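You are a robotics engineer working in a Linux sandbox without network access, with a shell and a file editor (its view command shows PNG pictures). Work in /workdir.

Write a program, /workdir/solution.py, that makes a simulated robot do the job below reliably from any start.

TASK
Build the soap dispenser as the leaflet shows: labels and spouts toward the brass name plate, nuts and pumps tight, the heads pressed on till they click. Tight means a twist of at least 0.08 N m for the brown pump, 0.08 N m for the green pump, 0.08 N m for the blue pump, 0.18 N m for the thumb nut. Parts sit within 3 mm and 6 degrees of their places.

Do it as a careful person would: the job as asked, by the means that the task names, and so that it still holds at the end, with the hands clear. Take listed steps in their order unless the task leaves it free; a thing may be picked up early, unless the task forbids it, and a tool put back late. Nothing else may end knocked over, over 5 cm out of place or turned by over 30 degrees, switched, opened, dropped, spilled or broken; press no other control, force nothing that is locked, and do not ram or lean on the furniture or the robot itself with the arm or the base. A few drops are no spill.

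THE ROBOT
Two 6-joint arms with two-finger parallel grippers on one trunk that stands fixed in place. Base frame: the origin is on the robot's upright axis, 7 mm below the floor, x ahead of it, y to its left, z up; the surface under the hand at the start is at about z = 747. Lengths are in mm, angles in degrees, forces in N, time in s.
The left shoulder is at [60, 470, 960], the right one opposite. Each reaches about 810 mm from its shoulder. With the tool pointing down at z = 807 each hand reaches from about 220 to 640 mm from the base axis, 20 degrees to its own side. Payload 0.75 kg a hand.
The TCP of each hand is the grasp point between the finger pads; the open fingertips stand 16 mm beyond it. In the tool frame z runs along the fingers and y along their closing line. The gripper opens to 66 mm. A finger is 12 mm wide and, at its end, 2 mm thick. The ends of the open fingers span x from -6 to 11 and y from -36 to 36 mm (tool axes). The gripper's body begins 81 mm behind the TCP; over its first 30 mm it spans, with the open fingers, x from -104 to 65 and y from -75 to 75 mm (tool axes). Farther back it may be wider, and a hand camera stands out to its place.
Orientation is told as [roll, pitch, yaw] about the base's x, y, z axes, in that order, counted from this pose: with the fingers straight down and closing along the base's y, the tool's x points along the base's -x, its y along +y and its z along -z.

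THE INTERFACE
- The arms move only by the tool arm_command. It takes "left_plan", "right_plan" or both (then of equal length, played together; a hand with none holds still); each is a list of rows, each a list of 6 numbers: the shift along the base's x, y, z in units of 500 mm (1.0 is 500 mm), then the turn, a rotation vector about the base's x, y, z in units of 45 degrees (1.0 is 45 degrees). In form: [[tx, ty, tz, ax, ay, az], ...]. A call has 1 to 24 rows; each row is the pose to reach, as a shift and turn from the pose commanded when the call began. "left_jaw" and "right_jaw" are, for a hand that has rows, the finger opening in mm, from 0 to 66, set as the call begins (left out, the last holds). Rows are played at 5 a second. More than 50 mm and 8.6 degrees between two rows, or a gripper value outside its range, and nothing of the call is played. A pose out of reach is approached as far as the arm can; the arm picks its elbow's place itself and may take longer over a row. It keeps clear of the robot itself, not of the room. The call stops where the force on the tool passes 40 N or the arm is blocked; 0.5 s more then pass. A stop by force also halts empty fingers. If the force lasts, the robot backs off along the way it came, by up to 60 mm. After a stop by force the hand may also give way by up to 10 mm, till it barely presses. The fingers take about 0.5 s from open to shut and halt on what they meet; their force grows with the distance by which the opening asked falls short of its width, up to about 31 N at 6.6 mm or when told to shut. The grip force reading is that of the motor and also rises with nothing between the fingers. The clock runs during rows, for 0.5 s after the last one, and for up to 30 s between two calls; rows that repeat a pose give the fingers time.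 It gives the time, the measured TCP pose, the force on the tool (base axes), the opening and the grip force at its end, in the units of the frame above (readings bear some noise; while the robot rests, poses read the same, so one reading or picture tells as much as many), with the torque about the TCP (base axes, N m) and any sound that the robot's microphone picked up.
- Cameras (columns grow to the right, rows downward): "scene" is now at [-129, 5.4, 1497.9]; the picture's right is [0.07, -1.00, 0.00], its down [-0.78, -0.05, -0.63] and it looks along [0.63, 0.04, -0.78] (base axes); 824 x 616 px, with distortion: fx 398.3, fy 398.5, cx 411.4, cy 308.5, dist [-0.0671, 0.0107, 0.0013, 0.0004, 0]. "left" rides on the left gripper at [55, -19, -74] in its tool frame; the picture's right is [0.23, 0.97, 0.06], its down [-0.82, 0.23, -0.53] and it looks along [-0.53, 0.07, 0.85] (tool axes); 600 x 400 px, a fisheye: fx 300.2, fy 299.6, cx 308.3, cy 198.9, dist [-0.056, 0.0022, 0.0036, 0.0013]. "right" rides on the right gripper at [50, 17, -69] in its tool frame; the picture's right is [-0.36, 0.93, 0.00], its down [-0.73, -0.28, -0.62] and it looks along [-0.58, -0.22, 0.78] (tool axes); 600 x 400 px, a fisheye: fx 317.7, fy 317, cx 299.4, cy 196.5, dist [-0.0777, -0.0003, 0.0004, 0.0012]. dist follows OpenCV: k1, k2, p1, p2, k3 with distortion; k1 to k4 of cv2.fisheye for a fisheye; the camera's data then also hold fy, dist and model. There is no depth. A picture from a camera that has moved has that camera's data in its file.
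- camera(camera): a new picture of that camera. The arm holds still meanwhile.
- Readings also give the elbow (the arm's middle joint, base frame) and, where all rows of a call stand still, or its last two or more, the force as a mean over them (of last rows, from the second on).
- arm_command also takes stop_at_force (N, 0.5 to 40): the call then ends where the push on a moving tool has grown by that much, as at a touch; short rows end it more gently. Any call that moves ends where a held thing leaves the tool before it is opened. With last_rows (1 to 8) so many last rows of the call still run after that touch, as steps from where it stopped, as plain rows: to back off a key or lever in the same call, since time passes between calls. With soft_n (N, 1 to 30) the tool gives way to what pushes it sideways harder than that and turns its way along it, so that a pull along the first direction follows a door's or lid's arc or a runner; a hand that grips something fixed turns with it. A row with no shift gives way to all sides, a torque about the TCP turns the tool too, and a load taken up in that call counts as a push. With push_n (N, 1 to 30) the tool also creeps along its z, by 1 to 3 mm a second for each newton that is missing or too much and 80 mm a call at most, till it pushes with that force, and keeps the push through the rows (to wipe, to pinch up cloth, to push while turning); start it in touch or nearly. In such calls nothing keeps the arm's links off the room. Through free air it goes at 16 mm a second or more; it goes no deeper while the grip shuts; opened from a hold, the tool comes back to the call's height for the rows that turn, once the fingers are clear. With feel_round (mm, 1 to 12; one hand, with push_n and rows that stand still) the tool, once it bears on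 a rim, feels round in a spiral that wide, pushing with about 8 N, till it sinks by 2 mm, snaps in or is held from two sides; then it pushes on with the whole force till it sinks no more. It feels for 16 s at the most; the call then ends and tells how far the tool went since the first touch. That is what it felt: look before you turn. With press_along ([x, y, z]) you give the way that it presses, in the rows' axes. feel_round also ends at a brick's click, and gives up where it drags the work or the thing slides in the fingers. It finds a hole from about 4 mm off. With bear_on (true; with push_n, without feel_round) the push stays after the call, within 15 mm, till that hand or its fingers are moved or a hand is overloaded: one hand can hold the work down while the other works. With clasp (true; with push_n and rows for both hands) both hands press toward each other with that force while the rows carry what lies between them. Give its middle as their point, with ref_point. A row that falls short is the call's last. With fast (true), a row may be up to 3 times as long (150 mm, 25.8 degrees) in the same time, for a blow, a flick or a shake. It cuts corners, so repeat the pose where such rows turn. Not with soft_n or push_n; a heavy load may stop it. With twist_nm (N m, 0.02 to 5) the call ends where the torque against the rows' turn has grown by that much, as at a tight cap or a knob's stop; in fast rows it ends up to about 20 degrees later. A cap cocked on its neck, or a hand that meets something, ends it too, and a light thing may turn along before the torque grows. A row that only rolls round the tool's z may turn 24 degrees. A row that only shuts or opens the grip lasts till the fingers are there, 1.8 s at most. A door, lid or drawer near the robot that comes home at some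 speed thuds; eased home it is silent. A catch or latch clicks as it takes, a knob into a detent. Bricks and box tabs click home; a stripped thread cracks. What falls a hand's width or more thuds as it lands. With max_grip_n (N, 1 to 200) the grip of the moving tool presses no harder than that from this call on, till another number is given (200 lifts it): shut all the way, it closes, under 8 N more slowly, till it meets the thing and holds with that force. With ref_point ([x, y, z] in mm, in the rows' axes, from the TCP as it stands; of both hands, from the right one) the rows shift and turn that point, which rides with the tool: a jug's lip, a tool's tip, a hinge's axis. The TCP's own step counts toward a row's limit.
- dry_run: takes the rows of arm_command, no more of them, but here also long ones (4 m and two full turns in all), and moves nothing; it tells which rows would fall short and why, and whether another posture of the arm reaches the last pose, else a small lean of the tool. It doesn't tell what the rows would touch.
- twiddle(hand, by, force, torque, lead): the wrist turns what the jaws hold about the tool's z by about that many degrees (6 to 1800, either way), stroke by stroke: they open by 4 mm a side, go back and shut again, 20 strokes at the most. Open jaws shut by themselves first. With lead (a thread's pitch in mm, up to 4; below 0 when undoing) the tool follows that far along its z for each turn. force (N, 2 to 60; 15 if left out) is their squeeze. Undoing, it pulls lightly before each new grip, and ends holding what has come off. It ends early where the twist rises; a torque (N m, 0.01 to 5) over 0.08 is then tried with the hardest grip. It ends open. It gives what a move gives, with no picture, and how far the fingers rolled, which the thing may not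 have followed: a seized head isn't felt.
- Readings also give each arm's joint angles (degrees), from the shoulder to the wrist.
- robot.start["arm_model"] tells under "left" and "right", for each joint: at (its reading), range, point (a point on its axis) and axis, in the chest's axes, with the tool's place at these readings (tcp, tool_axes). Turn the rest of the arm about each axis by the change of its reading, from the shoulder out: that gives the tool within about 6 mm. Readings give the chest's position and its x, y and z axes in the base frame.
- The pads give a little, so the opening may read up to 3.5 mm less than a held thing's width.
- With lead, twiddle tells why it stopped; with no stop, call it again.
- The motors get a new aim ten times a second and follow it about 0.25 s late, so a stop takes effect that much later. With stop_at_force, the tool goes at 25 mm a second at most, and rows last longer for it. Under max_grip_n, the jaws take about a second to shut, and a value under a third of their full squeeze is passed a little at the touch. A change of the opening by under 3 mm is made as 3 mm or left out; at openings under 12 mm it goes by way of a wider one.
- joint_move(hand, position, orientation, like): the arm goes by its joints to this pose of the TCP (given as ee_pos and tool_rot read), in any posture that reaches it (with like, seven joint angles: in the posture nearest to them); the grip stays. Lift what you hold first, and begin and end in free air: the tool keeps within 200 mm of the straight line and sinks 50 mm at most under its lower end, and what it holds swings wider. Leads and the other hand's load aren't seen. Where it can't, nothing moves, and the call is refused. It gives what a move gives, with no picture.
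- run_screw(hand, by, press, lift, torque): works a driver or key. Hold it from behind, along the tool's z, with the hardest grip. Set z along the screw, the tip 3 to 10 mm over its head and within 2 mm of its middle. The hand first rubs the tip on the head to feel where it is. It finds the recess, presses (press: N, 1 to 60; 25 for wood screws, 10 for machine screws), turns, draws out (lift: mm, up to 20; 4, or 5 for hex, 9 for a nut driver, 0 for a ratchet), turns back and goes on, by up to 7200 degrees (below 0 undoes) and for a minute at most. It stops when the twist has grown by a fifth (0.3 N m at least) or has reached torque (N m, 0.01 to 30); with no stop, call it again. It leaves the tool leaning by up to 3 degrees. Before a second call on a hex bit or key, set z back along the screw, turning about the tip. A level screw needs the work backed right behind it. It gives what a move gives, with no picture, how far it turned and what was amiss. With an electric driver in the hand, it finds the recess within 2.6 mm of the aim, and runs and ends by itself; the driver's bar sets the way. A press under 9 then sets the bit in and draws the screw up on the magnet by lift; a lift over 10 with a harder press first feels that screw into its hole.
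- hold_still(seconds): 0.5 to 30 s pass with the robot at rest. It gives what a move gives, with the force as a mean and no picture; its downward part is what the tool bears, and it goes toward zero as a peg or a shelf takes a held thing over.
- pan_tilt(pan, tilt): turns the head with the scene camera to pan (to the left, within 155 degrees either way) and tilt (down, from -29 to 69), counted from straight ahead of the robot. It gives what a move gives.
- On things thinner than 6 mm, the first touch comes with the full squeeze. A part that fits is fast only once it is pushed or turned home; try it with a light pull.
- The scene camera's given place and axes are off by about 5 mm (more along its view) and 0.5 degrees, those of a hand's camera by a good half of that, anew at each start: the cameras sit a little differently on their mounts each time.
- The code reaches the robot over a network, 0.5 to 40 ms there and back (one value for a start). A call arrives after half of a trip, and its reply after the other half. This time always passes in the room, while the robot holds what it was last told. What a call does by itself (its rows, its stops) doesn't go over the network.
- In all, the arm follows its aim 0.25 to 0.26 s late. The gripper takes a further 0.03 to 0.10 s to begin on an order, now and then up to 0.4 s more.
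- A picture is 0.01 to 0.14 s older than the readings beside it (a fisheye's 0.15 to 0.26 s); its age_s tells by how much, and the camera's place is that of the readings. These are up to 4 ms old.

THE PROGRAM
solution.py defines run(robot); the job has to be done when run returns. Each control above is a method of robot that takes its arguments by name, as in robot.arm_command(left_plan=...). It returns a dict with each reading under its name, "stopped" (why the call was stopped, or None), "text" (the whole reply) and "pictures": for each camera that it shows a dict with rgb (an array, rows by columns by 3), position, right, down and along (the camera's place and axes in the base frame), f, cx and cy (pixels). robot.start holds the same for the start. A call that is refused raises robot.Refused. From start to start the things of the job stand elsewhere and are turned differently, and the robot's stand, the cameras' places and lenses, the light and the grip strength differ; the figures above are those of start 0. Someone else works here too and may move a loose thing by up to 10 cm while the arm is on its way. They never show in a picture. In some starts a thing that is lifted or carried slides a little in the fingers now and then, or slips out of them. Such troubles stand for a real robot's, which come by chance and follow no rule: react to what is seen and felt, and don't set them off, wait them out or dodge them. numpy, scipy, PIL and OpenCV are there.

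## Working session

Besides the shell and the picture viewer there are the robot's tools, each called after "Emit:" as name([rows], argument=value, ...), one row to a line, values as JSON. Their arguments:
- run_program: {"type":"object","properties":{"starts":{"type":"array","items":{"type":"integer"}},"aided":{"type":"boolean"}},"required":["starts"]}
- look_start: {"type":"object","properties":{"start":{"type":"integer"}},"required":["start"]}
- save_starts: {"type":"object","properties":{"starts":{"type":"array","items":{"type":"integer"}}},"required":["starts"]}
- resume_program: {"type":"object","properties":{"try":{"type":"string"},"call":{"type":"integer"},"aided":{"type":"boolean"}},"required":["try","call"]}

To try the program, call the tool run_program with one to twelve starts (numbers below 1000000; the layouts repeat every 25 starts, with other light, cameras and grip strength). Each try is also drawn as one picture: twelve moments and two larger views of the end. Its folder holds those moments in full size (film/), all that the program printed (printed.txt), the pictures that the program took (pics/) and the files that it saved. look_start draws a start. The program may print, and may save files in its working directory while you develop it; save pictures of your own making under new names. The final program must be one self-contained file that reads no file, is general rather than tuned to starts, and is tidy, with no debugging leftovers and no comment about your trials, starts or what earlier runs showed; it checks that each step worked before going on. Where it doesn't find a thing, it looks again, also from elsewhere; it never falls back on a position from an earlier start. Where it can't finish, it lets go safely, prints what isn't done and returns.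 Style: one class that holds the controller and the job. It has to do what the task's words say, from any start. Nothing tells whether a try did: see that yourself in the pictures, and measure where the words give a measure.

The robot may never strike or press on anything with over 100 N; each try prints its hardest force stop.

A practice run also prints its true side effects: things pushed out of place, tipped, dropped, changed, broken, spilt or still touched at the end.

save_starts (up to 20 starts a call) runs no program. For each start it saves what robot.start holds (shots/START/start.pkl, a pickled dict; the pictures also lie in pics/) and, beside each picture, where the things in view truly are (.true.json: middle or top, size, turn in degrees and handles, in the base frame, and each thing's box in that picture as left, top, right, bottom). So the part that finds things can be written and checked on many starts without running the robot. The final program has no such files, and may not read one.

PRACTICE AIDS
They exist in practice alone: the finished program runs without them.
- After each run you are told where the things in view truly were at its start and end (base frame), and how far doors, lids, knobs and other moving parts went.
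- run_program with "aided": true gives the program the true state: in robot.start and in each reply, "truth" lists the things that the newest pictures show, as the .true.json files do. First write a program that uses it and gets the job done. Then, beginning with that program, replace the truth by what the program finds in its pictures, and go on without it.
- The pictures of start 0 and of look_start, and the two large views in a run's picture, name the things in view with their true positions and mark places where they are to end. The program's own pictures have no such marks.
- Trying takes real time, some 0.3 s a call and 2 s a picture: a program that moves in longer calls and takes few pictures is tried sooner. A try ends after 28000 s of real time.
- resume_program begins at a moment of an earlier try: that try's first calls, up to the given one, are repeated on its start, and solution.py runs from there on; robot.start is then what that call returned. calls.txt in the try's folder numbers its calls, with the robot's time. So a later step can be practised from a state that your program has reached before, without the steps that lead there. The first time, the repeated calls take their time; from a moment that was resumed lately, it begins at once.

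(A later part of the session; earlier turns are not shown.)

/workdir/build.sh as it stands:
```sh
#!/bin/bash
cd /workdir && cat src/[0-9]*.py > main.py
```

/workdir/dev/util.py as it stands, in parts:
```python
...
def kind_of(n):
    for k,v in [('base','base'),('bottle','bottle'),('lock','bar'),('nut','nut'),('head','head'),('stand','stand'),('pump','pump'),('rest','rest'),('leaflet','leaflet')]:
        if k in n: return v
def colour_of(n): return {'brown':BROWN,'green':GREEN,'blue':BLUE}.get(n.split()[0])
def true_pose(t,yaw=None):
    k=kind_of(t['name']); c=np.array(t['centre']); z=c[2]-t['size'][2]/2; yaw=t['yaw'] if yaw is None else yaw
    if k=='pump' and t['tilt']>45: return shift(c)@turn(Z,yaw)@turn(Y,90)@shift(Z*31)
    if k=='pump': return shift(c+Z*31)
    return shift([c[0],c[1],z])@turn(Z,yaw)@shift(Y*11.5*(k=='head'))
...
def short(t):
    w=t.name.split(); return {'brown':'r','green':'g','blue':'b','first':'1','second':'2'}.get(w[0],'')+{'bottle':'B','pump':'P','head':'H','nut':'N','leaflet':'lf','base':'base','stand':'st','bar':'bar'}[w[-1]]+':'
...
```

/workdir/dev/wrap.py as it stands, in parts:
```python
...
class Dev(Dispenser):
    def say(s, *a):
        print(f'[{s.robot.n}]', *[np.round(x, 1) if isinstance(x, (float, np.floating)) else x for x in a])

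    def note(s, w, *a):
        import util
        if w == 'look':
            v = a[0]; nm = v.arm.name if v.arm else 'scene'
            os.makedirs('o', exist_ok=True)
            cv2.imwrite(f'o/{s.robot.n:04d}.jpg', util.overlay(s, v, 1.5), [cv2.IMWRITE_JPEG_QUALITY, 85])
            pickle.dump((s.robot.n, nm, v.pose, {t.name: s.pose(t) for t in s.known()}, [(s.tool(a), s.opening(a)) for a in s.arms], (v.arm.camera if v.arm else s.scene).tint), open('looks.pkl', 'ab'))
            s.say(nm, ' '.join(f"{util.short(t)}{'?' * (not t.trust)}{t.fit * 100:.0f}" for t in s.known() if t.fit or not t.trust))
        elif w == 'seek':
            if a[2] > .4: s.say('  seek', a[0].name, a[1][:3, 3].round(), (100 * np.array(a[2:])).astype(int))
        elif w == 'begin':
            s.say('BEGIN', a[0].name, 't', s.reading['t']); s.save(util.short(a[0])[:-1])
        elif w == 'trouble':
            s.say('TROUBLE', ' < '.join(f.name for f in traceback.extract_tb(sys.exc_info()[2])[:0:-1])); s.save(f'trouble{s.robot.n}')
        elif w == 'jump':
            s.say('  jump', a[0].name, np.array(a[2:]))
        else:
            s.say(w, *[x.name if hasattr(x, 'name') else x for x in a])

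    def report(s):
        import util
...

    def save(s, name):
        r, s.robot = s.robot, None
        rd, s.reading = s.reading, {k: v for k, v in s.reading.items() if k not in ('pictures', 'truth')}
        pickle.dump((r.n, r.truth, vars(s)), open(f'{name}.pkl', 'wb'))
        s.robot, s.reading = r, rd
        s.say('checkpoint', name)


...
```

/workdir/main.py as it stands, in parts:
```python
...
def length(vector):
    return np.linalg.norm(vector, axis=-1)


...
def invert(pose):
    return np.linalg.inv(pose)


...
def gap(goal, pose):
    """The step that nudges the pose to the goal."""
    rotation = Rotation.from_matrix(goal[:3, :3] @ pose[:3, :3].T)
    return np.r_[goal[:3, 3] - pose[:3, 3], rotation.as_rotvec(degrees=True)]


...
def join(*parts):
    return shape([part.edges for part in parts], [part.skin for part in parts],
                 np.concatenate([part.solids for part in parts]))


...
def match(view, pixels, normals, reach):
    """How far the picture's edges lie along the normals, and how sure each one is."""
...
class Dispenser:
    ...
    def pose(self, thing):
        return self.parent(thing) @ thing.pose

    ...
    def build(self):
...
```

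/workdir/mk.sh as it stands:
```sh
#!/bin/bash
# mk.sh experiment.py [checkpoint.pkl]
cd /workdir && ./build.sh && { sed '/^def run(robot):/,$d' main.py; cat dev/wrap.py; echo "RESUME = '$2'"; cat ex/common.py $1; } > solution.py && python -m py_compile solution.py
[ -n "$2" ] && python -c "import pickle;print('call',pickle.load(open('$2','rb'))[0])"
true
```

View /workdir/v/a.png

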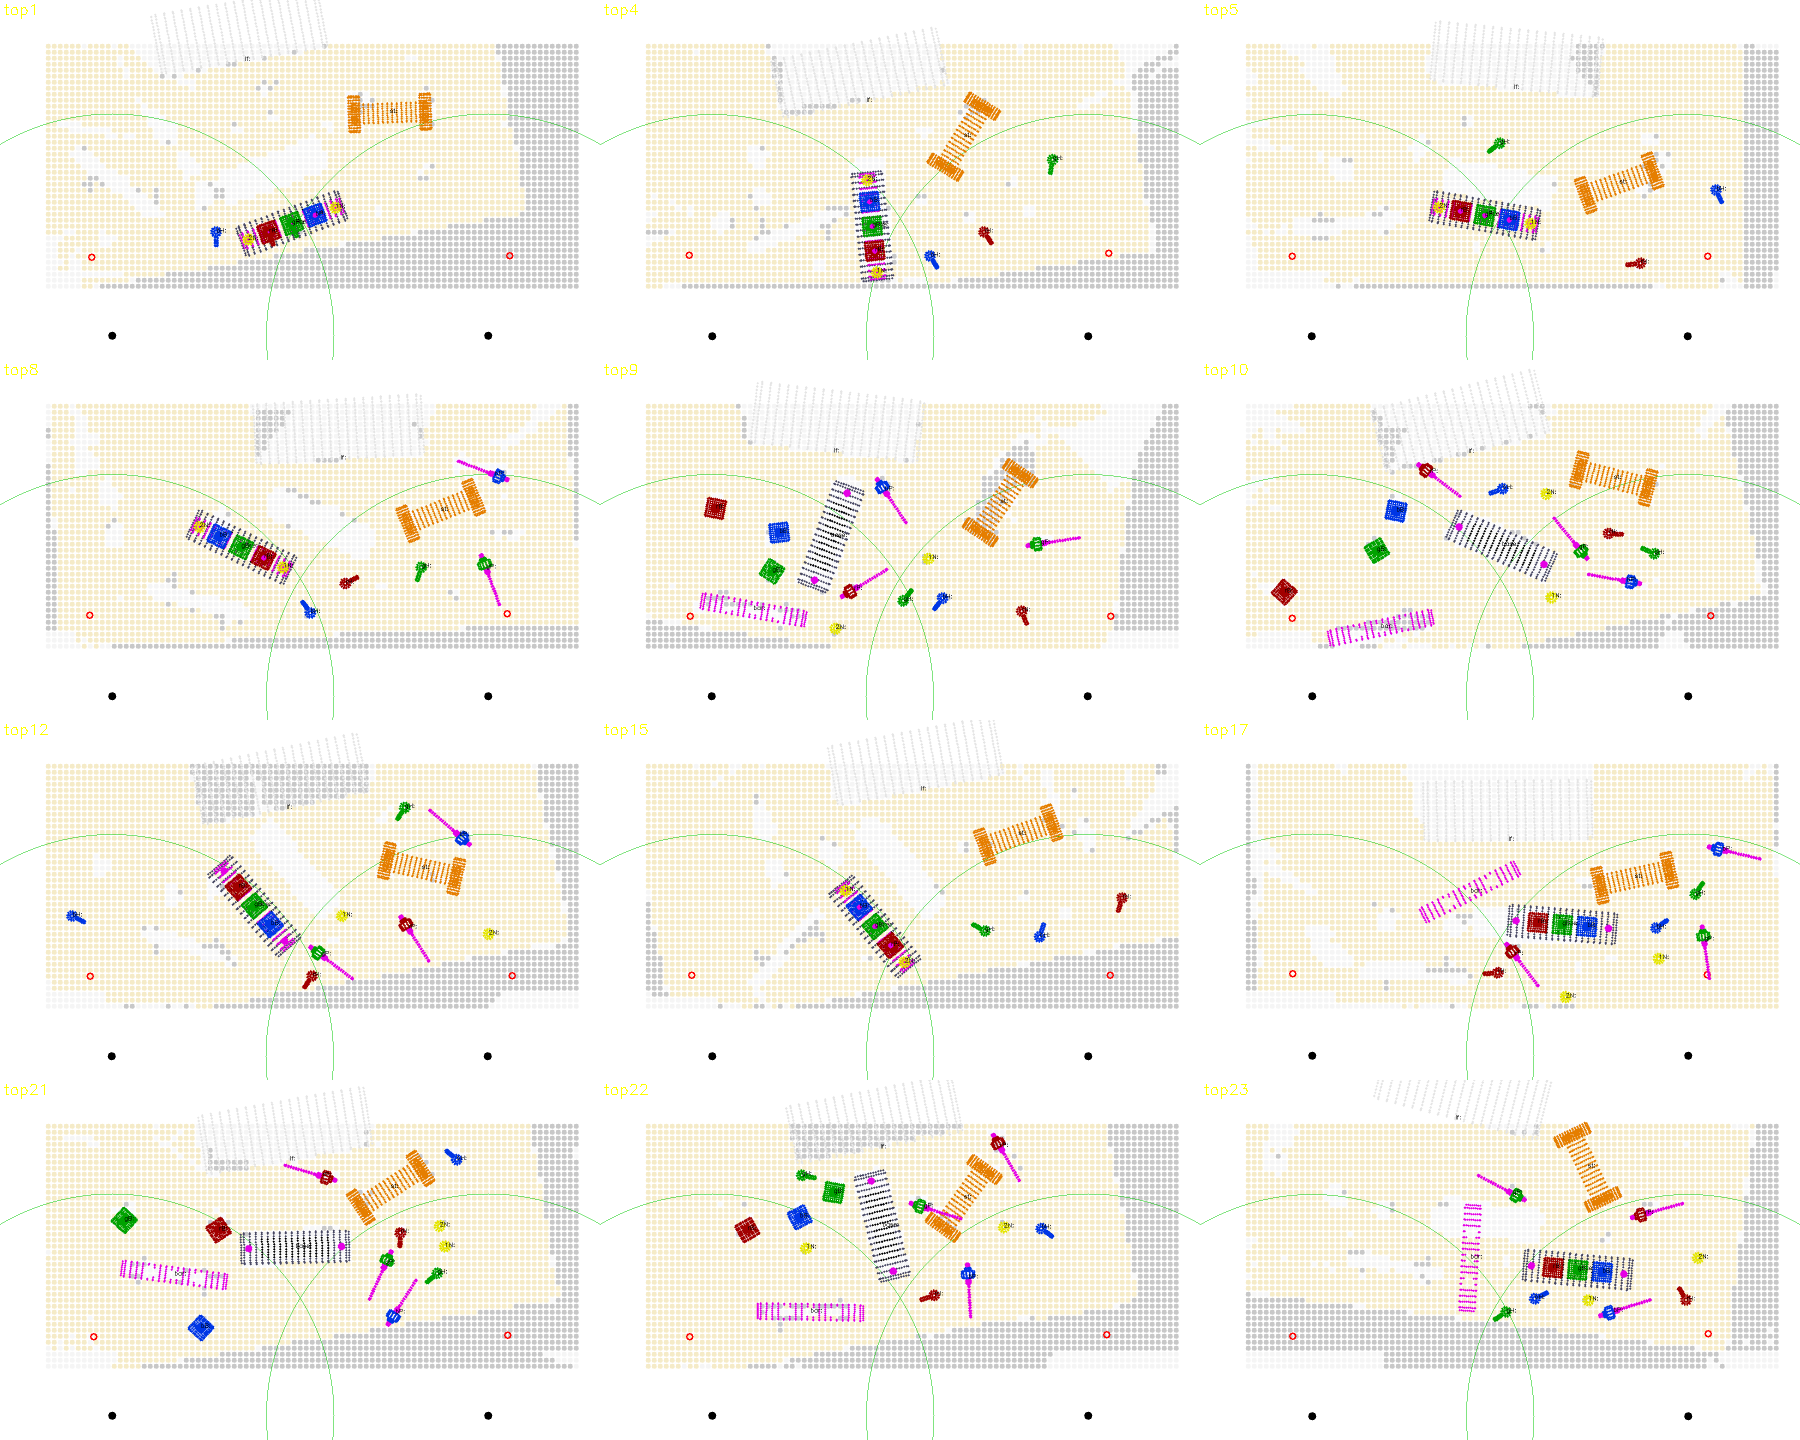

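```bash
cd /workdir && ./e <<'E'
sub('dev/wrap.py',"    def save(s, name):",'''    def truly(s, t):
        import util
        T = list(s.robot.truth.values()); B = util.true_pose([u for u in T if 'base' in u['name']][0])
        B[:3, :3] = s.base.pose[:3, :3] if length(gap(B, s.base.pose)[3:]) < 1.5 else B[:3, :3]
        c = [u for u in T + s.robot.seen if util.kind_of(u['name']) == t.kind and util.colour_of(u['name']) in (None, t.paint)]
        u = min(c, key=lambda u: length(util.true_pose(u)[:3, 3] - s.pose(t)[:3, 3]))
        g = gap(invert(B) @ util.true_pose(u), t.seat); m = {'nut': 1e-9, 'pump': 1e-9, 'bar': 180}.get(t.kind, 360)
        return np.r_[g[:3], u['tilt'], (g[5] + m / 2) % m - m / 2]

    def verdict(s):
        import util
        E = [(t, s.truly(t)) for t in s.parts if t.mounted]
        s.say('VERDICT', sum(t.done for t in s.parts), 'done', 'worst', np.max([[length(e[:3]), length(e[3:])] for t, e in E] + [[0, 0]], 0), ' '.join(f'{util.short(t)}{e}' for t, e in E if length(e[:3]) > 2.2 or length(e[3:]) > 3.5))

    def save(s, name):''')
sub('dev/wrap.py',"            s.say(w, *[x.name if hasattr(x, 'name') else x for x in a])","""            s.say(w, *[x.name if hasattr(x, 'name') else x for x in a])
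            t = a[0] if w == 'seated' else ([x.load for x in s.arms if x.load] + [None])[0] if w in ('sunk', 'pressed', 'line') else None
            if t and s.robot.truth: s.say('   truly', s.truly(t))""")
E
cat > ex/job.py <<'E'
def experiment(d):
    d.build()
    if d.robot.truth: d.verdict()
E
cat > ex/common.py <<'E'
def tr(d,name):
    return [(t['centre'],t['yaw'],t['tilt']) for t in d.robot.seen if t['name']==name]
def state(d,a,txt=''):
    r=d.reading; d.say(txt,'t',r['t'],'F',r[a.name+'_force'],'T',r[a.name+'_wrist_torque'],'open',r[a.name+'_opening'])
def extra(d):
    d.say([l for l in d.reading['text'].split('\n') if not l.startswith(('left','right','chest','head','t:'))])
E
./mk.sh ex/job.py
```

```text
(no output)
```

Emit:
run_program(starts=[0,3,11,14,20,24], aided=true)

```text
start 0: the program ran to its end; ended at 306 s after 197 calls; force stops 0; side effects: none; picture: runs/034_start0/film.png
truly, at the start (base frame, mm): dispenser base middle [348.0, 108.0, 808.0], turned -5.0 degrees; brown bottle middle [417.0, 459.0, 808.0], turned 147.0 degrees; green bottle middle [421.0, 290.0, 808.0], turned -147.0 degrees; blue bottle middle [572.0, 447.0, 808.0], turned -36.0 degrees; lock bar middle [282.0, 335.0, 764.0], turned 100.0 degrees; brown pump middle [465.0, -198.0, 763.0], turned -68.0 degrees; brown pump head middle [305.0, -47.0, 757.0], turned -154.0 degrees; green pump middle [419.0, -451.0, 763.0], turned -59.0 degrees; green pump head middle [502.0, -112.0, 757.0], turned 89.0 degrees; blue pump middle [446.0, 5.0, 763.0], turned -32.0 degrees; blue pump head middle [374.0, -153.0, 757.0], turned -75.0 degrees; thumb nut middle [256.0, -210.0, 755.0], turned -4.0 degrees; thumb nut middle [597.0, -96.0, 755.0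], turned -38.0 degrees; pump stand middle [560.0, -246.0, 802.0], turned -70.0 degrees; bar rest middle [284.0, 331.0, 754.0], turned -79.0 degrees; leaflet middle [654.0, 155.0, 879.0], turned -82.0 degrees
truly, at the end (base frame, mm): dispenser base middle [348.0, 108.0, 808.0], turned -5.0 degrees; brown bottle middle [286.0, 114.0, 820.0], turned -4.0 degrees; green bottle middle [344.0, 305.0, 775.0], turned 159.0 degrees; blue bottle middle [572.0, 447.0, 808.0], turned -36.0 degrees; lock bar middle [280.0, 335.0, 764.0], turned 99.0 degrees; brown pump middle [465.0, -198.0, 763.0], turned -68.0 degrees; brown pump head middle [305.0, -47.0, 757.0], turned -154.0 degrees; green pump middle [419.0, -451.0, 763.0], turned -59.0 degrees; green pump head middle [502.0, -112.0, 757.0], turned 89.0 degrees; blue pump middle [446.0, 5.0, 763.0], turned -32.0 degrees; blue pump head middle [374.0, -153.0, 757.0], turned -75.0 degrees; thumb nut middle [256.0, -210.0, 755.0], turned -4.0 degrees; thumb nut middle [242.0, -72.0, 755.0], turned 21.0 degrees; bar rest middle [284.0, 331.0, 754.0], turned -79.0 degrees

start 3: the program ran to its end; ended at 708 s after 461 calls; force stops 6, the hardest at 40 N; side effects: none; picture: runs/034_start3/film.png
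truly, at the start (base frame, mm): dispenser base middle [519.0, 157.0, 792.0], turned -46.0 degrees; brown bottle middle [613.0, 536.0, 792.0], turned -20.0 degrees; green bottle middle [311.0, 187.0, 792.0], turned -31.0 degrees; blue bottle middle [364.0, 337.0, 792.0], turned -178.0 degrees; lock bar middle [281.0, 422.0, 748.0], turned 86.0 degrees; brown pump middle [415.0, -75.0, 747.0], turned -147.0 degrees; brown pump head middle [358.0, -180.0, 741.0], turned 175.0 degrees; green pump middle [351.0, 39.0, 747.0], turned -152.0 degrees; green pump head middle [289.0, -70.0, 741.0], turned 157.0 degrees; blue pump middle [602.0, -246.0, 747.0], turned 154.0 degrees; blue pump head middle [320.0, -287.0, 741.0], turned 40.0 degrees; thumb nut middle [518.0, -378.0, 739.0], turned -156.0 degrees; thumb nut middle [300.0, 102.0, 739.0], turned -160.0 degrees; pump stand middle [538.0, -112.0, 786.0], turned -117.0 degrees; bar rest middle [283.0, 416.0, 738.0], turned -87.0 degrees
truly, at the end (base frame, mm): dispenser base middle [410.0, 259.0, 792.0], turned -85.0 degrees; brown bottle middle [405.0, 322.0, 804.0], turned -85.0 degrees; green bottle middle [410.0, 260.0, 804.0], turned -85.0 degrees; blue bottle middle [415.0, 198.0, 804.0], turned -86.0 degrees; lock bar middle [409.0, 258.0, 842.0], turned 96.0 degrees; brown pump middle [415.0, -75.0, 747.0], turned -147.0 degrees; brown pump head middle [358.0, -180.0, 741.0], turned 175.0 degrees; green pump middle [351.0, 39.0, 747.0], turned -152.0 degrees; green pump head middle [289.0, -70.0, 741.0], turned 157.0 degrees; blue pump middle [602.0, -246.0, 747.0], turned 154.0 degrees; blue pump head middle [320.0, -287.0, 741.0], turned 40.0 degrees; thumb nut middle [420.0, 144.0, 858.0], turned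 -152.0 degrees; thumb nut middle [399.0, 375.0, 853.0], turned -5.0 degrees; bar rest middle [284.0, 416.0, 738.0], turned -88.0 degrees

start 11: the program ran to its end; ended at 1087 s after 616 calls; force stops 1, the hardest at 40 N; side effects: none; picture: runs/034_start11/film.png
truly, at the start (base frame, mm): dispenser base middle [427.0, -187.0, 807.0], turned -95.0 degrees; brown bottle middle [558.0, -97.0, 807.0], turned -100.0 degrees; green bottle middle [537.0, 150.0, 807.0], turned 27.0 degrees; blue bottle middle [555.0, 42.0, 807.0], turned 0.0 degrees; lock bar middle [394.0, 188.0, 763.0], turned -104.0 degrees; brown pump middle [497.0, -606.0, 762.0], turned -115.0 degrees; brown pump head middle [225.0, -386.0, 756.0], turned 114.0 degrees; green pump middle [539.0, -512.0, 762.0], turned -92.0 degrees; green pump head middle [220.0, -510.0, 756.0], turned -143.0 degrees; blue pump middle [328.0, -438.0, 762.0], turned 64.0 degrees; blue pump head middle [572.0, -183.0, 756.0], turned -107.0 degrees; thumb nut middle [325.0, -87.0, 754.0], turned 41.0 degrees; thumb nut middle [350.0, -130.0, 754.0], turned 104.0 degrees; pump stand middle [420.0, -507.0, 801.0], turned -106.0 degrees; bar rest middle [397.0, 192.0, 753.0], turned -124.0 degrees; coffee spoon middle [510.0, 756.0, 763.0], turned -104.0 degrees
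truly, at the end (base frame, mm): dispenser base middle [427.0, -187.0, 807.0], turned -95.0 degrees; brown bottle middle [434.0, -126.0, 819.0], turned -95.0 degrees; green bottle middle [427.0, -187.0, 819.0], turned -95.0 degrees; blue bottle middle [422.0, -249.0, 819.0], turned -95.0 degrees; lock bar middle [348.0, -227.0, 749.0], turned 90.0 degrees; brown pump middle [497.0, -606.0, 762.0], turned -115.0 degrees; brown pump head middle [225.0, -386.0, 756.0], turned 114.0 degrees; green pump middle [539.0, -512.0, 762.0], turned -92.0 degrees; green pump head middle [220.0, -510.0, 756.0], turned -143.0 degrees; blue pump middle [328.0, -438.0, 762.0], turned 64.0 degrees; blue pump head middle [572.0, -183.0, 756.0], turned -107.0 degrees; thumb nut middle [294.0, 11.0, 754.0], turned -118.0 degrees; thumb nut middle [314.0, -126.0, 754.0], turned 74.0 degrees; pump stand middle [420.0, -507.0, 801.0], turned -106.0 degrees

start 14: the program ran to its end; ended at 782 s after 460 calls; force stops 0; side effects: ds nut0 is still touched; picture: runs/034_start14/film.png
truly, at the start (base frame, mm): dispenser base middle [500.0, 146.0, 800.0], turned -95.0 degrees; brown bottle middle [524.0, 345.0, 800.0], turned 85.0 degrees; green bottle middle [600.0, 183.0, 800.0], turned -126.0 degrees; blue bottle middle [595.0, 376.0, 800.0], turned 79.0 degrees; lock bar middle [325.0, 423.0, 756.0], turned 106.0 degrees; brown pump middle [500.0, -78.0, 755.0], turned -112.0 degrees; brown pump head middle [345.0, -110.0, 749.0], turned 55.0 degrees; green pump middle [647.0, 69.0, 755.0], turned -66.0 degrees; green pump head middle [301.0, 88.0, 749.0], turned 77.0 degrees; blue pump middle [403.0, 0.0, 755.0], turned -46.0 degrees; blue pump head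 middle [438.0, -98.0, 749.0], turned -176.0 degrees; thumb nut middle [273.0, -38.0, 747.0], turned -133.0 degrees; thumb nut middle [302.0, -195.0, 747.0], turned -38.0 degrees; pump stand middle [528.0, -178.0, 794.0], turned -94.0 degrees; bar rest middle [324.0, 421.0, 746.0], turned -100.0 degrees
truly, at the end (base frame, mm): dispenser base middle [485.0, 220.0, 800.0], turned -100.0 degrees; brown bottle middle [496.0, 280.0, 812.0], turned -100.0 degrees; green bottle middle [486.0, 220.0, 812.0], turned -100.0 degrees; blue bottle middle [475.0, 159.0, 812.0], turned -99.0 degrees; lock bar middle [485.0, 220.0, 849.0], turned 80.0 degrees; brown pump middle [350.0, -44.0, 754.0], turned -131.0 degrees; brown pump head middle [345.0, -110.0, 749.0], turned 55.0 degrees; green pump middle [587.0, 543.0, 755.0], turned 21.0 degrees; green pump head middle [301.0, 88.0, 749.0], turned 77.0 degrees; blue pump middle [403.0, 0.0, 755.0], turned -46.0 degrees; blue pump head middle [439.0, -101.0, 749.0], turned -179.0 degrees; thumb nut middle [260.0, 525.0, 1054.0], turned 47.0 degrees; thumb nut middle [302.0, -195.0, 747.0], turned -38.0 degrees; bar rest middle [324.0, 421.0, 746.0], turned -100.0 degrees

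start 20: the program ran to its end; ended at 1432 s after 927 calls; force stops 0; side effects: none; picture: runs/034_start20/film.png
truly, at the start (base frame, mm): dispenser base middle [418.0, 103.0, 798.0], turned -60.0 degrees; brown bottle middle [489.0, 168.0, 799.0], turned 39.0 degrees; green bottle middle [427.0, 406.0, 799.0], turned -28.0 degrees; blue bottle middle [242.0, 230.0, 799.0], turned -81.0 degrees; lock bar middle [281.0, 435.0, 755.0], turned 80.0 degrees; brown pump middle [385.0, -144.0, 754.0], turned -42.0 degrees; brown pump head middle [560.0, 142.0, 748.0], turned -148.0 degrees; green pump middle [516.0, -281.0, 754.0], turned -71.0 degrees; green pump head middle [272.0, 84.0, 748.0], turned -56.0 degrees; blue pump middle [382.0, -64.0, 754.0], turned 9.0 degrees; blue pump head middle [339.0, 20.0, 748.0], turned -171.0 degrees; thumb nut middle [469.0, -112.0, 746.0], turned 34.0 degrees; thumb nut middle [564.0, 68.0, 746.0], turned 155.0 degrees; bar rest middle [281.0, 441.0, 745.0], turned -110.0 degrees; leaflet middle [755.0, 264.0, 870.0], turned -79.0 degrees; pump stand middle [616.0, -109.0, 793.0], turned -80.0 degrees
truly, at the end (base frame, mm): dispenser base middle [365.0, 161.0, 798.0], turned -64.0 degrees; brown bottle middle [337.0, 217.0, 811.0], turned -65.0 degrees; green bottle middle [364.0, 161.0, 811.0], turned -65.0 degrees; blue bottle middle [392.0, 105.0, 811.0], turned -66.0 degrees; lock bar middle [365.0, 161.0, 848.0], turned -64.0 degrees; brown pump middle [337.0, 217.0, 827.0], turned 26.0 degrees; brown pump head middle [327.0, 211.0, 894.0], turned -63.0 degrees; green pump middle [364.0, 161.0, 827.0], turned 87.0 degrees; green pump head middle [354.0, 155.0, 894.0], turned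 -63.0 degrees; blue pump middle [392.0, 105.0, 827.0], turned 13.0 degrees; blue pump head middle [382.0, 100.0, 894.0], turned -63.0 degrees; thumb nut middle [313.0, 265.0, 859.0], turned -128.0 degrees; thumb nut middle [416.0, 57.0, 859.0], turned -153.0 degrees; bar rest middle [281.0, 440.0, 745.0], turned -110.0 degrees

start 24: the program ran to its end; ended at 104 s after 40 calls; force stops 0; side effects: none; picture: runs/034_start24/film.png
truly, at the start (base frame, mm): dispenser base middle [405.0, -22.0, 795.0], turned -154.0 degrees; brown bottle middle [561.0, 62.0, 796.0], turned -148.0 degrees; green bottle middle [573.0, 343.0, 796.0], turned 140.0 degrees; blue bottle middle [661.0, 163.0, 796.0], turned 174.0 degrees; lock bar middle [408.0, 216.0, 752.0], turned -65.0 degrees; brown pump middle [260.0, -245.0, 751.0], turned 91.0 degrees; brown pump head middle [401.0, -115.0, 745.0], turned 114.0 degrees; green pump middle [545.0, -371.0, 750.0], turned 71.0 degrees; green pump head middle [345.0, -470.0, 745.0], turned -1.0 degrees; blue pump middle [272.0, -355.0, 751.0], turned 152.0 degrees; blue pump head middle [452.0, -419.0, 745.0], turned 25.0 degrees; thumb nut middle [327.0, 163.0, 743.0], turned -53.0 degrees; thumb nut middle [406.0, -297.0, 743.0], turned 47.0 degrees; bar rest middle [412.0, 216.0, 742.0], turned -82.0 degrees; pump stand middle [569.0, -314.0, 790.0], turned -91.0 degrees
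truly, at the end (base frame, mm): dispenser base middle [405.0, -22.0, 795.0], turned -154.0 degrees; brown bottle middle [561.0, 62.0, 796.0], turned -148.0 degrees; green bottle middle [573.0, 343.0, 796.0], turned 140.0 degrees; blue bottle middle [661.0, 163.0, 796.0], turned 174.0 degrees; lock bar middle [408.0, 216.0, 752.0], turned -65.0 degrees; brown pump middle [260.0, -245.0, 751.0], turned 91.0 degrees; brown pump head middle [401.0, -115.0, 745.0], turned 114.0 degrees; green pump middle [545.0, -371.0, 750.0], turned 71.0 degrees; green pump head middle [345.0, -470.0, 745.0], turned -1.0 degrees; blue pump middle [272.0, -355.0, 751.0], turned 152.0 degrees; blue pump head middle [452.0, -419.0, 745.0], turned 25.0 degrees; thumb nut middle [327.0, 163.0, 743.0], turned -53.0 degrees; thumb nut middle [406.0, -297.0, 743.0], turned 47.0 degrees
solution.py:651: RuntimeWarning: invalid value encountered in scalar divide
  return footprint(part.skin, eye).sum() / footprint(whole.skin, eye).sum()
```

```bash
cd /workdir && cat > lg <<'E'
#!/bin/bash
# lg run_start [from] [to] : log without routine lines
awk -v a=${2:-0} -v b=${3:-99999} '{ if (match($0,/^\[[0-9]+\]/)) n=substr($0,2,RLENGTH-2)+0; if (n>=a && n<=b) print }' /workdir/runs/$1/dev.txt | tr -s ' ' | sed 's/; the commanded pose is now the measured one//' | cut -c1-${W:-170}
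E
chmod +x lg; ./lg 034_start20 | grep -vE '^\[[0-9]+\] (left|right|scene|line|seek|push)' | awk '/truly/{if(p)print;p=0;next}{p=/sunk|seated|pressed/;print}' | tail -n +8 | head -190
```

```text
[73] site [368.43 157.4 735.82] [368.43 157.4 735.82] 571.9
[73] BEGIN brown bottle t 143.1
[73] checkpoint rB
[77] move brown bottle left 1.0 [340.18 213.01 747.91] 46 0.3 [ 0. 0. 70.]
[91] gripped brown bottle 47.1 [-0.15 -0.58 -0.51 0.33 -0.09 0.06]
[115] sunk [-0.32 0.24 15.97 0.23 0.13 0.17] [-0.2, 0.8, 2.9]
[115] truly [ 0.27 0.21 16.96 0. 0.86]
[121] seated brown bottle [-0.09 0.36 -0.41 0.09 -0.22 0.08] 62 78
[121] truly [-0.18 -0.69 0.97 0. 0.85]
[121] BEGIN green bottle t 213.8
[121] checkpoint gB
[121] move green bottle left 0.7 [368.39 157.51 747.67] 46 0.1 [ 0. 0. 70.]
[127] gripped green bottle 47.1 [ 0.35 0.75 -0.65 -0.16 -0.04 0.01]
[140] sunk [ 0.62 0.36 15.57 -0.04 -0.05 0.08] [0.6, -1.4, 2.9]
[140] truly [ 0.44 0.93 17. 0. -0.15]
[146] seated green bottle [-0.77 -1.29 0.57 -0.22 0.14 -0.45] 63 79
[146] truly [ 0.45 0.91 1. 0. -0.13]
[146] BEGIN blue bottle t 253.5
[146] checkpoint bB
[149] jump blue bottle [37.91 0.48 -0.35 0.69 -2.06 -0.74 0.1 ]
[149] jump brown bottle [45.49 1.05 1. 0.99 -2.05 -2.44 5.58]
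[153] jump blue bottle [40.97 0.17 -1.23 -0.99 1.4 1.06 0.12]
[153] jump brown bottle [51.01 -2.55 -1.2 -1.17 4.02 1.75 -4.53]
[153] move blue bottle left 0.9 [396.89 102.54 747.52] 46 0.4 [ 0. 0. 70.]
[161] gripped blue bottle 47.1 [-0.44 -0.49 -0.06 0.05 -0.23 -0.13]
[176] sunk [ 0.62 -0.68 14.92 0.09 -0.05 -0.08] [0.6, -1.5, 2.8]
[176] truly [ 1.5 1.21 16.03 1. -0.1 ]
[182] seated blue bottle [ 1.55 1.78 0.22 0.47 -1.81 0.49] 62 76
[182] truly [ 0.17 0.78 1.03 0. -0.1 ]
[182] BEGIN lock bar t 321.1
[182] checkpoint bar
[182] move lock bar left 2.6 [368.79 157.24 843.1 ] 40 0.3 [ 0. 0. 70.]
[194] gripped lock bar 39.3 [ 0.36 1.24 -0.8 -0.01 0.27 0.11]
[211] sunk [-0.22 1.41 16.91 0. -0.09 0.19] [0.6, -0.7, 2.9]
[211] truly [-0.95 0.61 17.5 1. 0.9 ]
[218] sunk [-0.64 0.3 5.64 0.17 0.12 -0.08] [1.2, 0.1, 2.0]
[218] truly [-0.06 0.13 6.5 1. -0.1 ]
[224] seated lock bar [-1.12 0.34 -0.17 -0.08 -0.37 -0.16] 77 84
[224] truly [-0.51 -0.79 0.5 0. -0.1 ]
[224] BEGIN first nut t 375.1
[224] checkpoint 1N
[224] move first nut right 2.4 [260. 0. 735.16] 26 9.3 [ 0. 0. 70.]
[234] gripped first nut 25.2 [-0.19 -0.88 -1.73 -0.03 0.4 -0.39]
[244] move first nut left 1.6 [315.25 260.17 849.27] 26 0.0 [ 0. 0. 70.]
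[257] gripped first nut 25.2 [-0.43 0.18 0.03 0.11 -0.19 0.24]
[270] set [ 0.03 0.06 6.55 0.08 0.24 -0.08]
[272] pulled [-3.69 -0.25 0.42 0.26 0.86 -0.09] [4.5, -5.4, -14.6]
[284] stroke 6.8 157.8 False [-0.32 0.06 7.09 -0.26 0.51 -0.19] 25.2
[292] stroke 5.7 157.8 False [-0.65 -0.06 5.7 -0.17 1.01 2.21] 24.6
[295] jump first nut [20.38 -2.94 0.18 -0.45 -0.42 0.2 12.63]
Trouble: the first nut isn't where it was
[295] TROUBLE confirm < tighten < install
[295] checkpoint trouble295
[308] stroke 4.8 158.0 False [-0.6 -0.34 4.81 0.83 1.37 22.23] 25.2
[315] stroke 4.4 157.2 False [-0.96 -0.47 4.37 1.71 2.12 22.46] 24.6
[323] stroke 3.4 157.9 False [-0.85 -0.49 3.43 1.71 2.13 22.47] 24.9
[332] arm_command stopped: stopped in row 23 (left hand): the torque grew by the amount asked
[332] stroke 1.9 134.3 True [-1.24 -0.38 1.91 1.33 3.03 24.68] 24.6
[337] twists [ 7 165 267 258 373] 138.3
[340] jump lock bar [32.97 -0.65 1. 1.33 0.27 -0.92 1.24]
[340] seated first nut [-1.7 0.06 1.49 0.29 2.54 24.55] 79 79
[340] truly [ 0.06 -2.2 0.43 0. 0. ]
[340] BEGIN second nut t 571.0
[340] checkpoint 2N
[340] move second nut left 2.4 [515. 270. 735.73] 26 26.9 [ 0. 0. 70.]
[352] gripped second nut 24.6 [-0.37 -0.42 -0.58 0.03 0.09 0. ]
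[362] move second nut left 2.0 [420.39 54.27 849.38] 26 0.0 [ 0. 0. 70.]
[370] gripped second nut 24.6 [ 0.49 0.31 1.99 0.04 0.1 -0.09]
[378] jump base [27.57 -2.15 0.86 -0.61 -0.28 -0.07 0.87]
[378] jump lock bar [45.47 1.17 0.32 0.56 0.7 1.22 -1.07]
[385] set [ 0.36 0.3 5.66 -0.23 -0.06 0.29]
[387] pulled [-0.99 0.93 2.41 0.31 0.4 -0.08] [1.7, -3.1, -12.2]
[403] stroke 6.8 157.6 False [ 0.34 -0.1 6.9 0.04 0.4 -0.65] 25.2
[413] stroke 5.6 157.7 False [-0.08 -0.43 5.58 0.26 0.57 -0.79] 24.6
[416] jump second nut [21.16 -2.94 -1.52 0.2 0.91 0.42 -0.6 ]
[422] stroke 4.7 158.0 False [-2.39 -1.98 4.68 0.88 1.46 -0.62] 25.2
[425] jump base [36.96 -1.97 -0.41 -0.07 -0.01 0.05 -0.96]
[425] jump second nut [34.91 2.54 1.3 0.55 1.33 2.6 9.85]
[429] stroke 4.2 157.6 False [ 0.17 -0.49 4.24 4.11 4.64 13.34] 24.6
[436] stroke 3.4 157.4 False [ 0.02 -0.78 3.36 5.04 4.97 15.11] 25.2
[443] arm_command stopped: stopped in row 22 (left hand): the torque grew by the amount asked
[443] stroke 2.2 118.4 True [-0.48 -0.7 2.18 6.23 5.07 16.4 ] 24.9
[455] twists [ 34 195 221 311 252 217 291 33 55 53 77 112] 134.4
[466] arm_command stopped: stopped in row 2 (left hand): the torque grew by the amount asked
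[466] stroke 1.4 -153.9 True [-0.46 -0.71 1.37 6.25 5.07 16.38] 24.6
[473] twists [-32 124 238 248 268 308 328] -147.4
[476] seated second nut [-0.21 -0.42 2.04 4.82 3.37 16.78] 76 77
[476] truly [ 1.4 -0.3 -0.66 0. -0. ]
[476] BEGIN brown pump t 787.5
[476] checkpoint rP
[476] move brown pump left 4.1 [334.2 212.18 854.87] 32 30.0 [ 0. 0. 70.]
[483] gripped brown pump 31.2 [ 0.07 0.48 -1.03 0.12 -0.04 -0.15]
[497] sunk [ -0.77 1.19 103.83 0.15 -0.07 -0.03] [2.6, -0.4, 2.9]
[497] truly [ 1.08 -0.24 101.6 1. -0. ]
[501] jump brown bottle [26.02 -1.08 0.85 -0.09 0.78 1.79 -1.15]
[507] sunk [ 0.45 -0.67 20.4 -0.02 -0.01 0.09] [-1.2, 1.1, 2.4]
[507] truly [ 3.38 1.35 18.56 1. -0. ]
[512] sunk [-0.15 0.03 8.9 0.26 -0.02 0.14] [2.9, -0.4, 6.2]
[512] truly [ 2.39 1.76 7.57 0. -0. ]
[518] jump base [20.74 -0.13 0.71 0.67 1.13 -1.03 -0.59]
[518] jump brown pump [23.62 2.69 1.64 0.95 -0.73 2. 2.15]
[518] jump green bottle [30.51 0.77 -0.76 -0.81 -0.99 1.47 -1.14]
[528] stroke 6.0 157.2 False [ 0.07 0.67 7.66 -0.45 1.34 2.28] 30.9
[535] stroke 5.2 157.9 False [ 0.01 0.7 5.19 -0.43 1.26 2.28] 30.0
[542] arm_command stopped: stopped in row 9 (left hand): the torque grew by the amount asked
[542] stroke 2.6 -58.1 True [-0.06 0.72 2.65 -0.42 1.18 2.28] 30.0
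[548] twists [ 0 60 -10 50 210 251] -51.5
[551] jump blue bottle [31.98 -0.65 -0.28 0.46 -0.95 1.32 -0.26]
[551] seated brown pump [-1.1 0.65 2.11 -0.88 1.25 2.86] 64 75
[551] truly [-1.05 1.42 0.76 0. -0. ]
[551] BEGIN green pump t 903.5
[551] checkpoint gP
[551] move green pump right 3.4 [361.39 155.75 855.77] 32 40.3 [ 0. 0. 70.]
Trouble: the green pump isn't where it was
[555] TROUBLE confirm < grasp < pick < fetch < mount < install
[555] checkpoint trouble555
[559] move green pump right 4.4 [361.36 155.73 856.11] 32 30.1 [ 0. 0. 70.]
[563] jump green pump [420.16 2.4 -12.84 1.23 0.51 -0.62 -6.18]
[569] gripped green pump 31.2 [ 0.49 -0.5 -0.83 -0.25 0.03 -0. ]
[586] sunk [ -0.3 -1.91 102.55 -0.37 -0.35 -0.01] [0.5, 1.5, 2.3]
[586] truly [ 1.22 2.8 102.99 1. -0. ]
[588] jump green bottle [57.62 2.42 0.12 1.09 0.67 -2.11 0.75]
[594] sunk [-0.95 -0.6 19.18 0.06 -0.07 -0.02] [-0.4, -0.1, 2.9]
[594] truly [ 0.31 -0.31 19.03 1. -0. ]
[601] sunk [ 0.98 0.84 10.04 0.49 -0.16 0.07] [-0.2, -1.7, 2.6]
[601] truly [-0.25 2.5 9.98 2. 0. ]
[616] stroke 6.0 158.2 False [ 1.77 1.34 6.92 -0.31 0.68 -0.08] 30.6
[624] stroke 4.3 157.9 False [ 1.82 1.36 4.3 -0.3 0.68 -0.08] 30.3
[630] arm_command stopped: stopped in row 9 (left hand): the torque grew by the amount asked
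[630] stroke 2.8 -54.0 True [ 1.52 1.33 2.77 -1.03 1.05 3.96] 30.3
[635] twists [ 32 10 49 100 298] -49.0
[638] seated green pump [ 1.79 0.56 1.91 -0.66 1.1 4.25] 56 73
[638] truly [-0.06 2.21 0.98 0. -0. ]
[638] BEGIN blue pump t 1045.4
[638] checkpoint bP
[638] move blue pump left 3.5 [388.37 100.29 856.62] 32 41.1 [ 0. 0. 70.]
[640] jump leaflet [31.67 2.36 -4.31 0.67 -1.69 0.18 -2.31]
[644] gripped blue pump 30.6 [-1.1 -0.01 -0.41 -0.03 -0.18 0.06]
[658] sunk [ 0.18 0.05 106.85 -0.09 -0.08 -0.25] [11.4, -7.0, 1.2]
[658] truly [ 1.51 6.44 105.91 1. 0. ]
[672] sunk [-0.93 -1.2 20.96 -0.09 -0.37 0.04] [-3.8, 3.1, 2.0]
[672] truly [ 1.99 3.47 19.94 1. 0. ]
[679] sunk [-0.05 -0.74 13.33 -0.17 0.3 0.18] [-3.0, 1.7, 2.4]
[679] truly [1.57 4.61 9.9 1. 0. ]
[689] sunk [-0.64 -0.44 8.51 0.11 0.29 -0.13] [0.2, 0.7, 4.6]
[689] truly [0.7 2.76 6.92 1. 0. ]
[701] stroke 6.0 157.7 False [-1.71 0.33 7.04 -0.26 0.68 0.75] 30.9
[710] stroke 5.1 157.7 False [-1.06 -0.78 5.13 -0.84 0.87 1.64] 30.3
[719] arm_command stopped: stopped in row 8 (left hand): the torque grew by the amount asked
[719] stroke 2.7 -62.3 True [-1.07 -0.69 2.69 -1.14 0.9 2.05] 31.2
[724] twists [ 10 60 70 249 279] -56.4
[727] seated blue pump [-0.55 -0.18 1.8 -0.85 1.07 2.23] 57 72
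[727] truly [ 0.3 1.57 0.92 0. -0. ]
[727] BEGIN brown head t 1169.3
[727] checkpoint rH
[727] move brown head left 1.8 [515. 225. 736.69] 25 10.6 [ 0. 0. 70.]
[740] gripped brown head 23.7 [ 0.47 0.78 -0.69 -0.08 -0.13 0.42]
[743] jump brown head [56.02 -0.22 -0.42 2.26 -0.67 -1.14 5.75]
[745] jump pump stand [20.33 0.77 0.02 -0.18 0.3 -0.81 0.59]
[752] move brown head left 0.8 [333.1 211.67 882.7 ] 25 0.1 [ 0. 0. 70.]
[766] gripped brown head 24.0 [-1.4 0.16 -1.46 -0.22 -0.14 0.17]
[772] jump leaflet [20.8 -1.18 1.68 1.85 0.6 -0.17 0.97]
[779] set [ 1.33 -0.72 7.45 -0.27 -0.37 0.07]
[783] heard: snap
[787] seated brown head [ 0.01 0.21 1.06 0.39 -0.56 0.16] 55 79
[787] truly [0.28 1.69 1.03 1. 0.82]
[787] BEGIN green head t 1245.4
[787] checkpoint gH
[787] move green head left 1.3 [360.56 156.06 882.84] 25 1.0 [ 0. 0. 70.]
[797] gripped green head 24.0 [-0.19 0.78 -0.9 -0.2 -0.1 -0.28]
[813] set [ 0.26 -0.48 8.35 -0.27 -0.38 0.12]
[819] pressed [-1.04 0.11 4.16 0.01 -0.12 0.01]
[819] truly [-1.7 1.22 5. 1. 0.8 ]
[836] heard: snap
[840] seated green head [-0.07 -0.4 0.93 0.09 -0.59 0.42] 67 78
[840] truly [0.53 1.2 1. 1. 0.8 ]
[840] BEGIN blue head t 1317.6
[840] checkpoint bH
[840] move blue head left 1.7 [290. 15. 736.64] 25 8.5 [ 0. 0. 70.]
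[852] gripped blue head 23.7 [ 0.22 0.55 -0.31 -0.14 -0.03 0.04]
[864] move blue head left 0.7 [387.99 100.3 882.95] 25 0.0 [ 0. 0. 70.]
[875] gripped blue head 24.0 [-0.3 0.97 0.75 -0.02 0.3 -0.01]
[891] set [ 0.59 0.44 7.19 -0.03 -0.15 -0.03]
[897] pressed [ 0.93 0.53 3.36 0.04 -0.33 -0.08]
[897] truly [0.31 2.25 4.89 1. 0.8 ]
[916] heard: snap
[920] seated blue head [ 0.24 0.24 -0.47 -0.42 0.37 0.21] 57 73
[920] truly [0.35 2.36 0.86 0. 0.77]
Not done: first nut, second nut
[927] VERDICT 10 done worst [2.58 2.21] rH:[0.49 2.1 1.11 0. 0.79] bH:[0.37 2.41 0.86 0. 0.79]
```

```bash
cd /workdir && ./lg 034_start24 | tail -18; echo; ./lg 034_start0 165 | grep -v checkpoint | head -50;  echo; ./lg 034_start14 | grep -E 'Trouble|TROUBLE|BEGIN|stopped|heard|stray|slid' | head -30
```

```text
[37] checkpoint trouble37
Trouble: there is no place within reach for the base
[37] TROUBLE choose_site < place_base
[37] checkpoint trouble37
Trouble: there is no place within reach for the base
[37] TROUBLE choose_site < place_base
[37] checkpoint trouble37
Trouble: there is no place within reach for the base
[37] TROUBLE choose_site < place_base
[37] checkpoint trouble37
Trouble: there is no place within reach for the base
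[37] TROUBLE choose_site < place_base
[37] checkpoint trouble37
[40] seek leaflet [ 669. -111. 735.] [79 98 79 0]
[40] scene lf:79 base:72 st:65 bar:81 gB:83 bB:76 rP:68 gP:69 bP:75 gH:76 bH:78 1N:91
Not done: brown bottle, green bottle, blue bottle, lock bar, first nut, second nut, brown pump, green pump, blue pump, brown head, green head, blue head
[40] VERDICT 0 done worst [0 0] 
calls 40 real 104 sim 104.3 cpu 34

[166] seek green bottle [403. 283. 767.] [69 33 48 12]
[166] left lf:90 base:71 bar:76 rB:79 gB:?34 bB:82 bP:68
[169] seek green bottle [404. 282. 767.] [65 97 63 12]
[169] seek green bottle [323. 314. 767.] [54 96 52 9]
[169] scene lf:86 base:71 st:62 bar:83 rB:72 gB:54 bB:72 rP:69 gP:75 bP:71 rH:70 gH:72 bH:77 1N:87 2N:86
[171] jump green bottle [51.34 -1.74 -9.49 1.87 0.84 2.59 3.79]
[171] left lf:85 base:79 st:68 bar:81 rB:82 gB:61 bB:84 rP:71 gP:59 bP:66 rH:66 gH:64 bH:41
Trouble: the front of the green bottle can't be made out
[171] TROUBLE read_mark < fetch < mount < install
Trouble: the front of the green bottle can't be made out
[175] TROUBLE read_mark < fetch < mount < install
Trouble: the front of the green bottle can't be made out
[179] TROUBLE read_mark < fetch < mount < install
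Trouble: the front of the green bottle can't be made out
[183] TROUBLE read_mark < fetch < mount < install
Trouble: the front of the green bottle can't be made out
[187] TROUBLE read_mark < fetch < mount < install
Trouble: the front of the green bottle can't be made out
[191] TROUBLE read_mark < fetch < mount < install
[197] scene lf:86 base:71 st:63 bar:83 rB:73 gB:56 bB:72 rP:69 gP:75 bP:72 rH:71 gH:72 bH:76 1N:87 2N:85
Not done: green bottle, blue bottle, lock bar, first nut, second nut, brown pump, green pump, blue pump, brown head, green head, blue head
[197] VERDICT 1 done worst [1.13 0.53] 
calls 197 real 247 sim 306.2 cpu 45

[190] BEGIN brown bottle t 321.6
[205] stray [-0.34 0. 0.51 0. 0.01 -0.04]
Trouble: the brown bottle has slid in the fingers
[205] TROUBLE check_hold < line_up < mount < install
[231] stray [-0.37 0. -0.71 0.08 -0.16 -0.04]
Trouble: the brown bottle has slid in the fingers
[231] TROUBLE check_hold < line_up < mount < install
[256] stray [-0.49 -0. 0.19 0.07 0.05 0.25]
Trouble: the brown bottle has slid in the fingers
[256] TROUBLE check_hold < line_up < mount < install
[292] BEGIN green bottle t 495.1
[331] BEGIN blue bottle t 555.0
[359] BEGIN lock bar t 609.0
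[391] BEGIN first nut t 653.2
[403] slid first nut 3.2
[406] stray [-0.03 0.46 -0.27 -6.93 -0.11 1.61]
Trouble: the first nut has slid in the fingers
[406] TROUBLE check_hold < line_up < mount < install
[456] slid first nut 2.6
[456] stray [-0.69 1.51 -3.41 -4.98 -0.66 0.4 ]
Trouble: the first nut has slid in the fingers
[456] TROUBLE check_hold < line_up < mount < install
Trouble: the first nut can't be moved
[457] TROUBLE set_aside < recover
Trouble: the first nut can't be moved
[457] TROUBLE set_aside < recover
Trouble: the first nut can't be moved
[457] TROUBLE set_aside < recover
Trouble: the first nut can't be moved
[457] TROUBLE set_aside < recover
```

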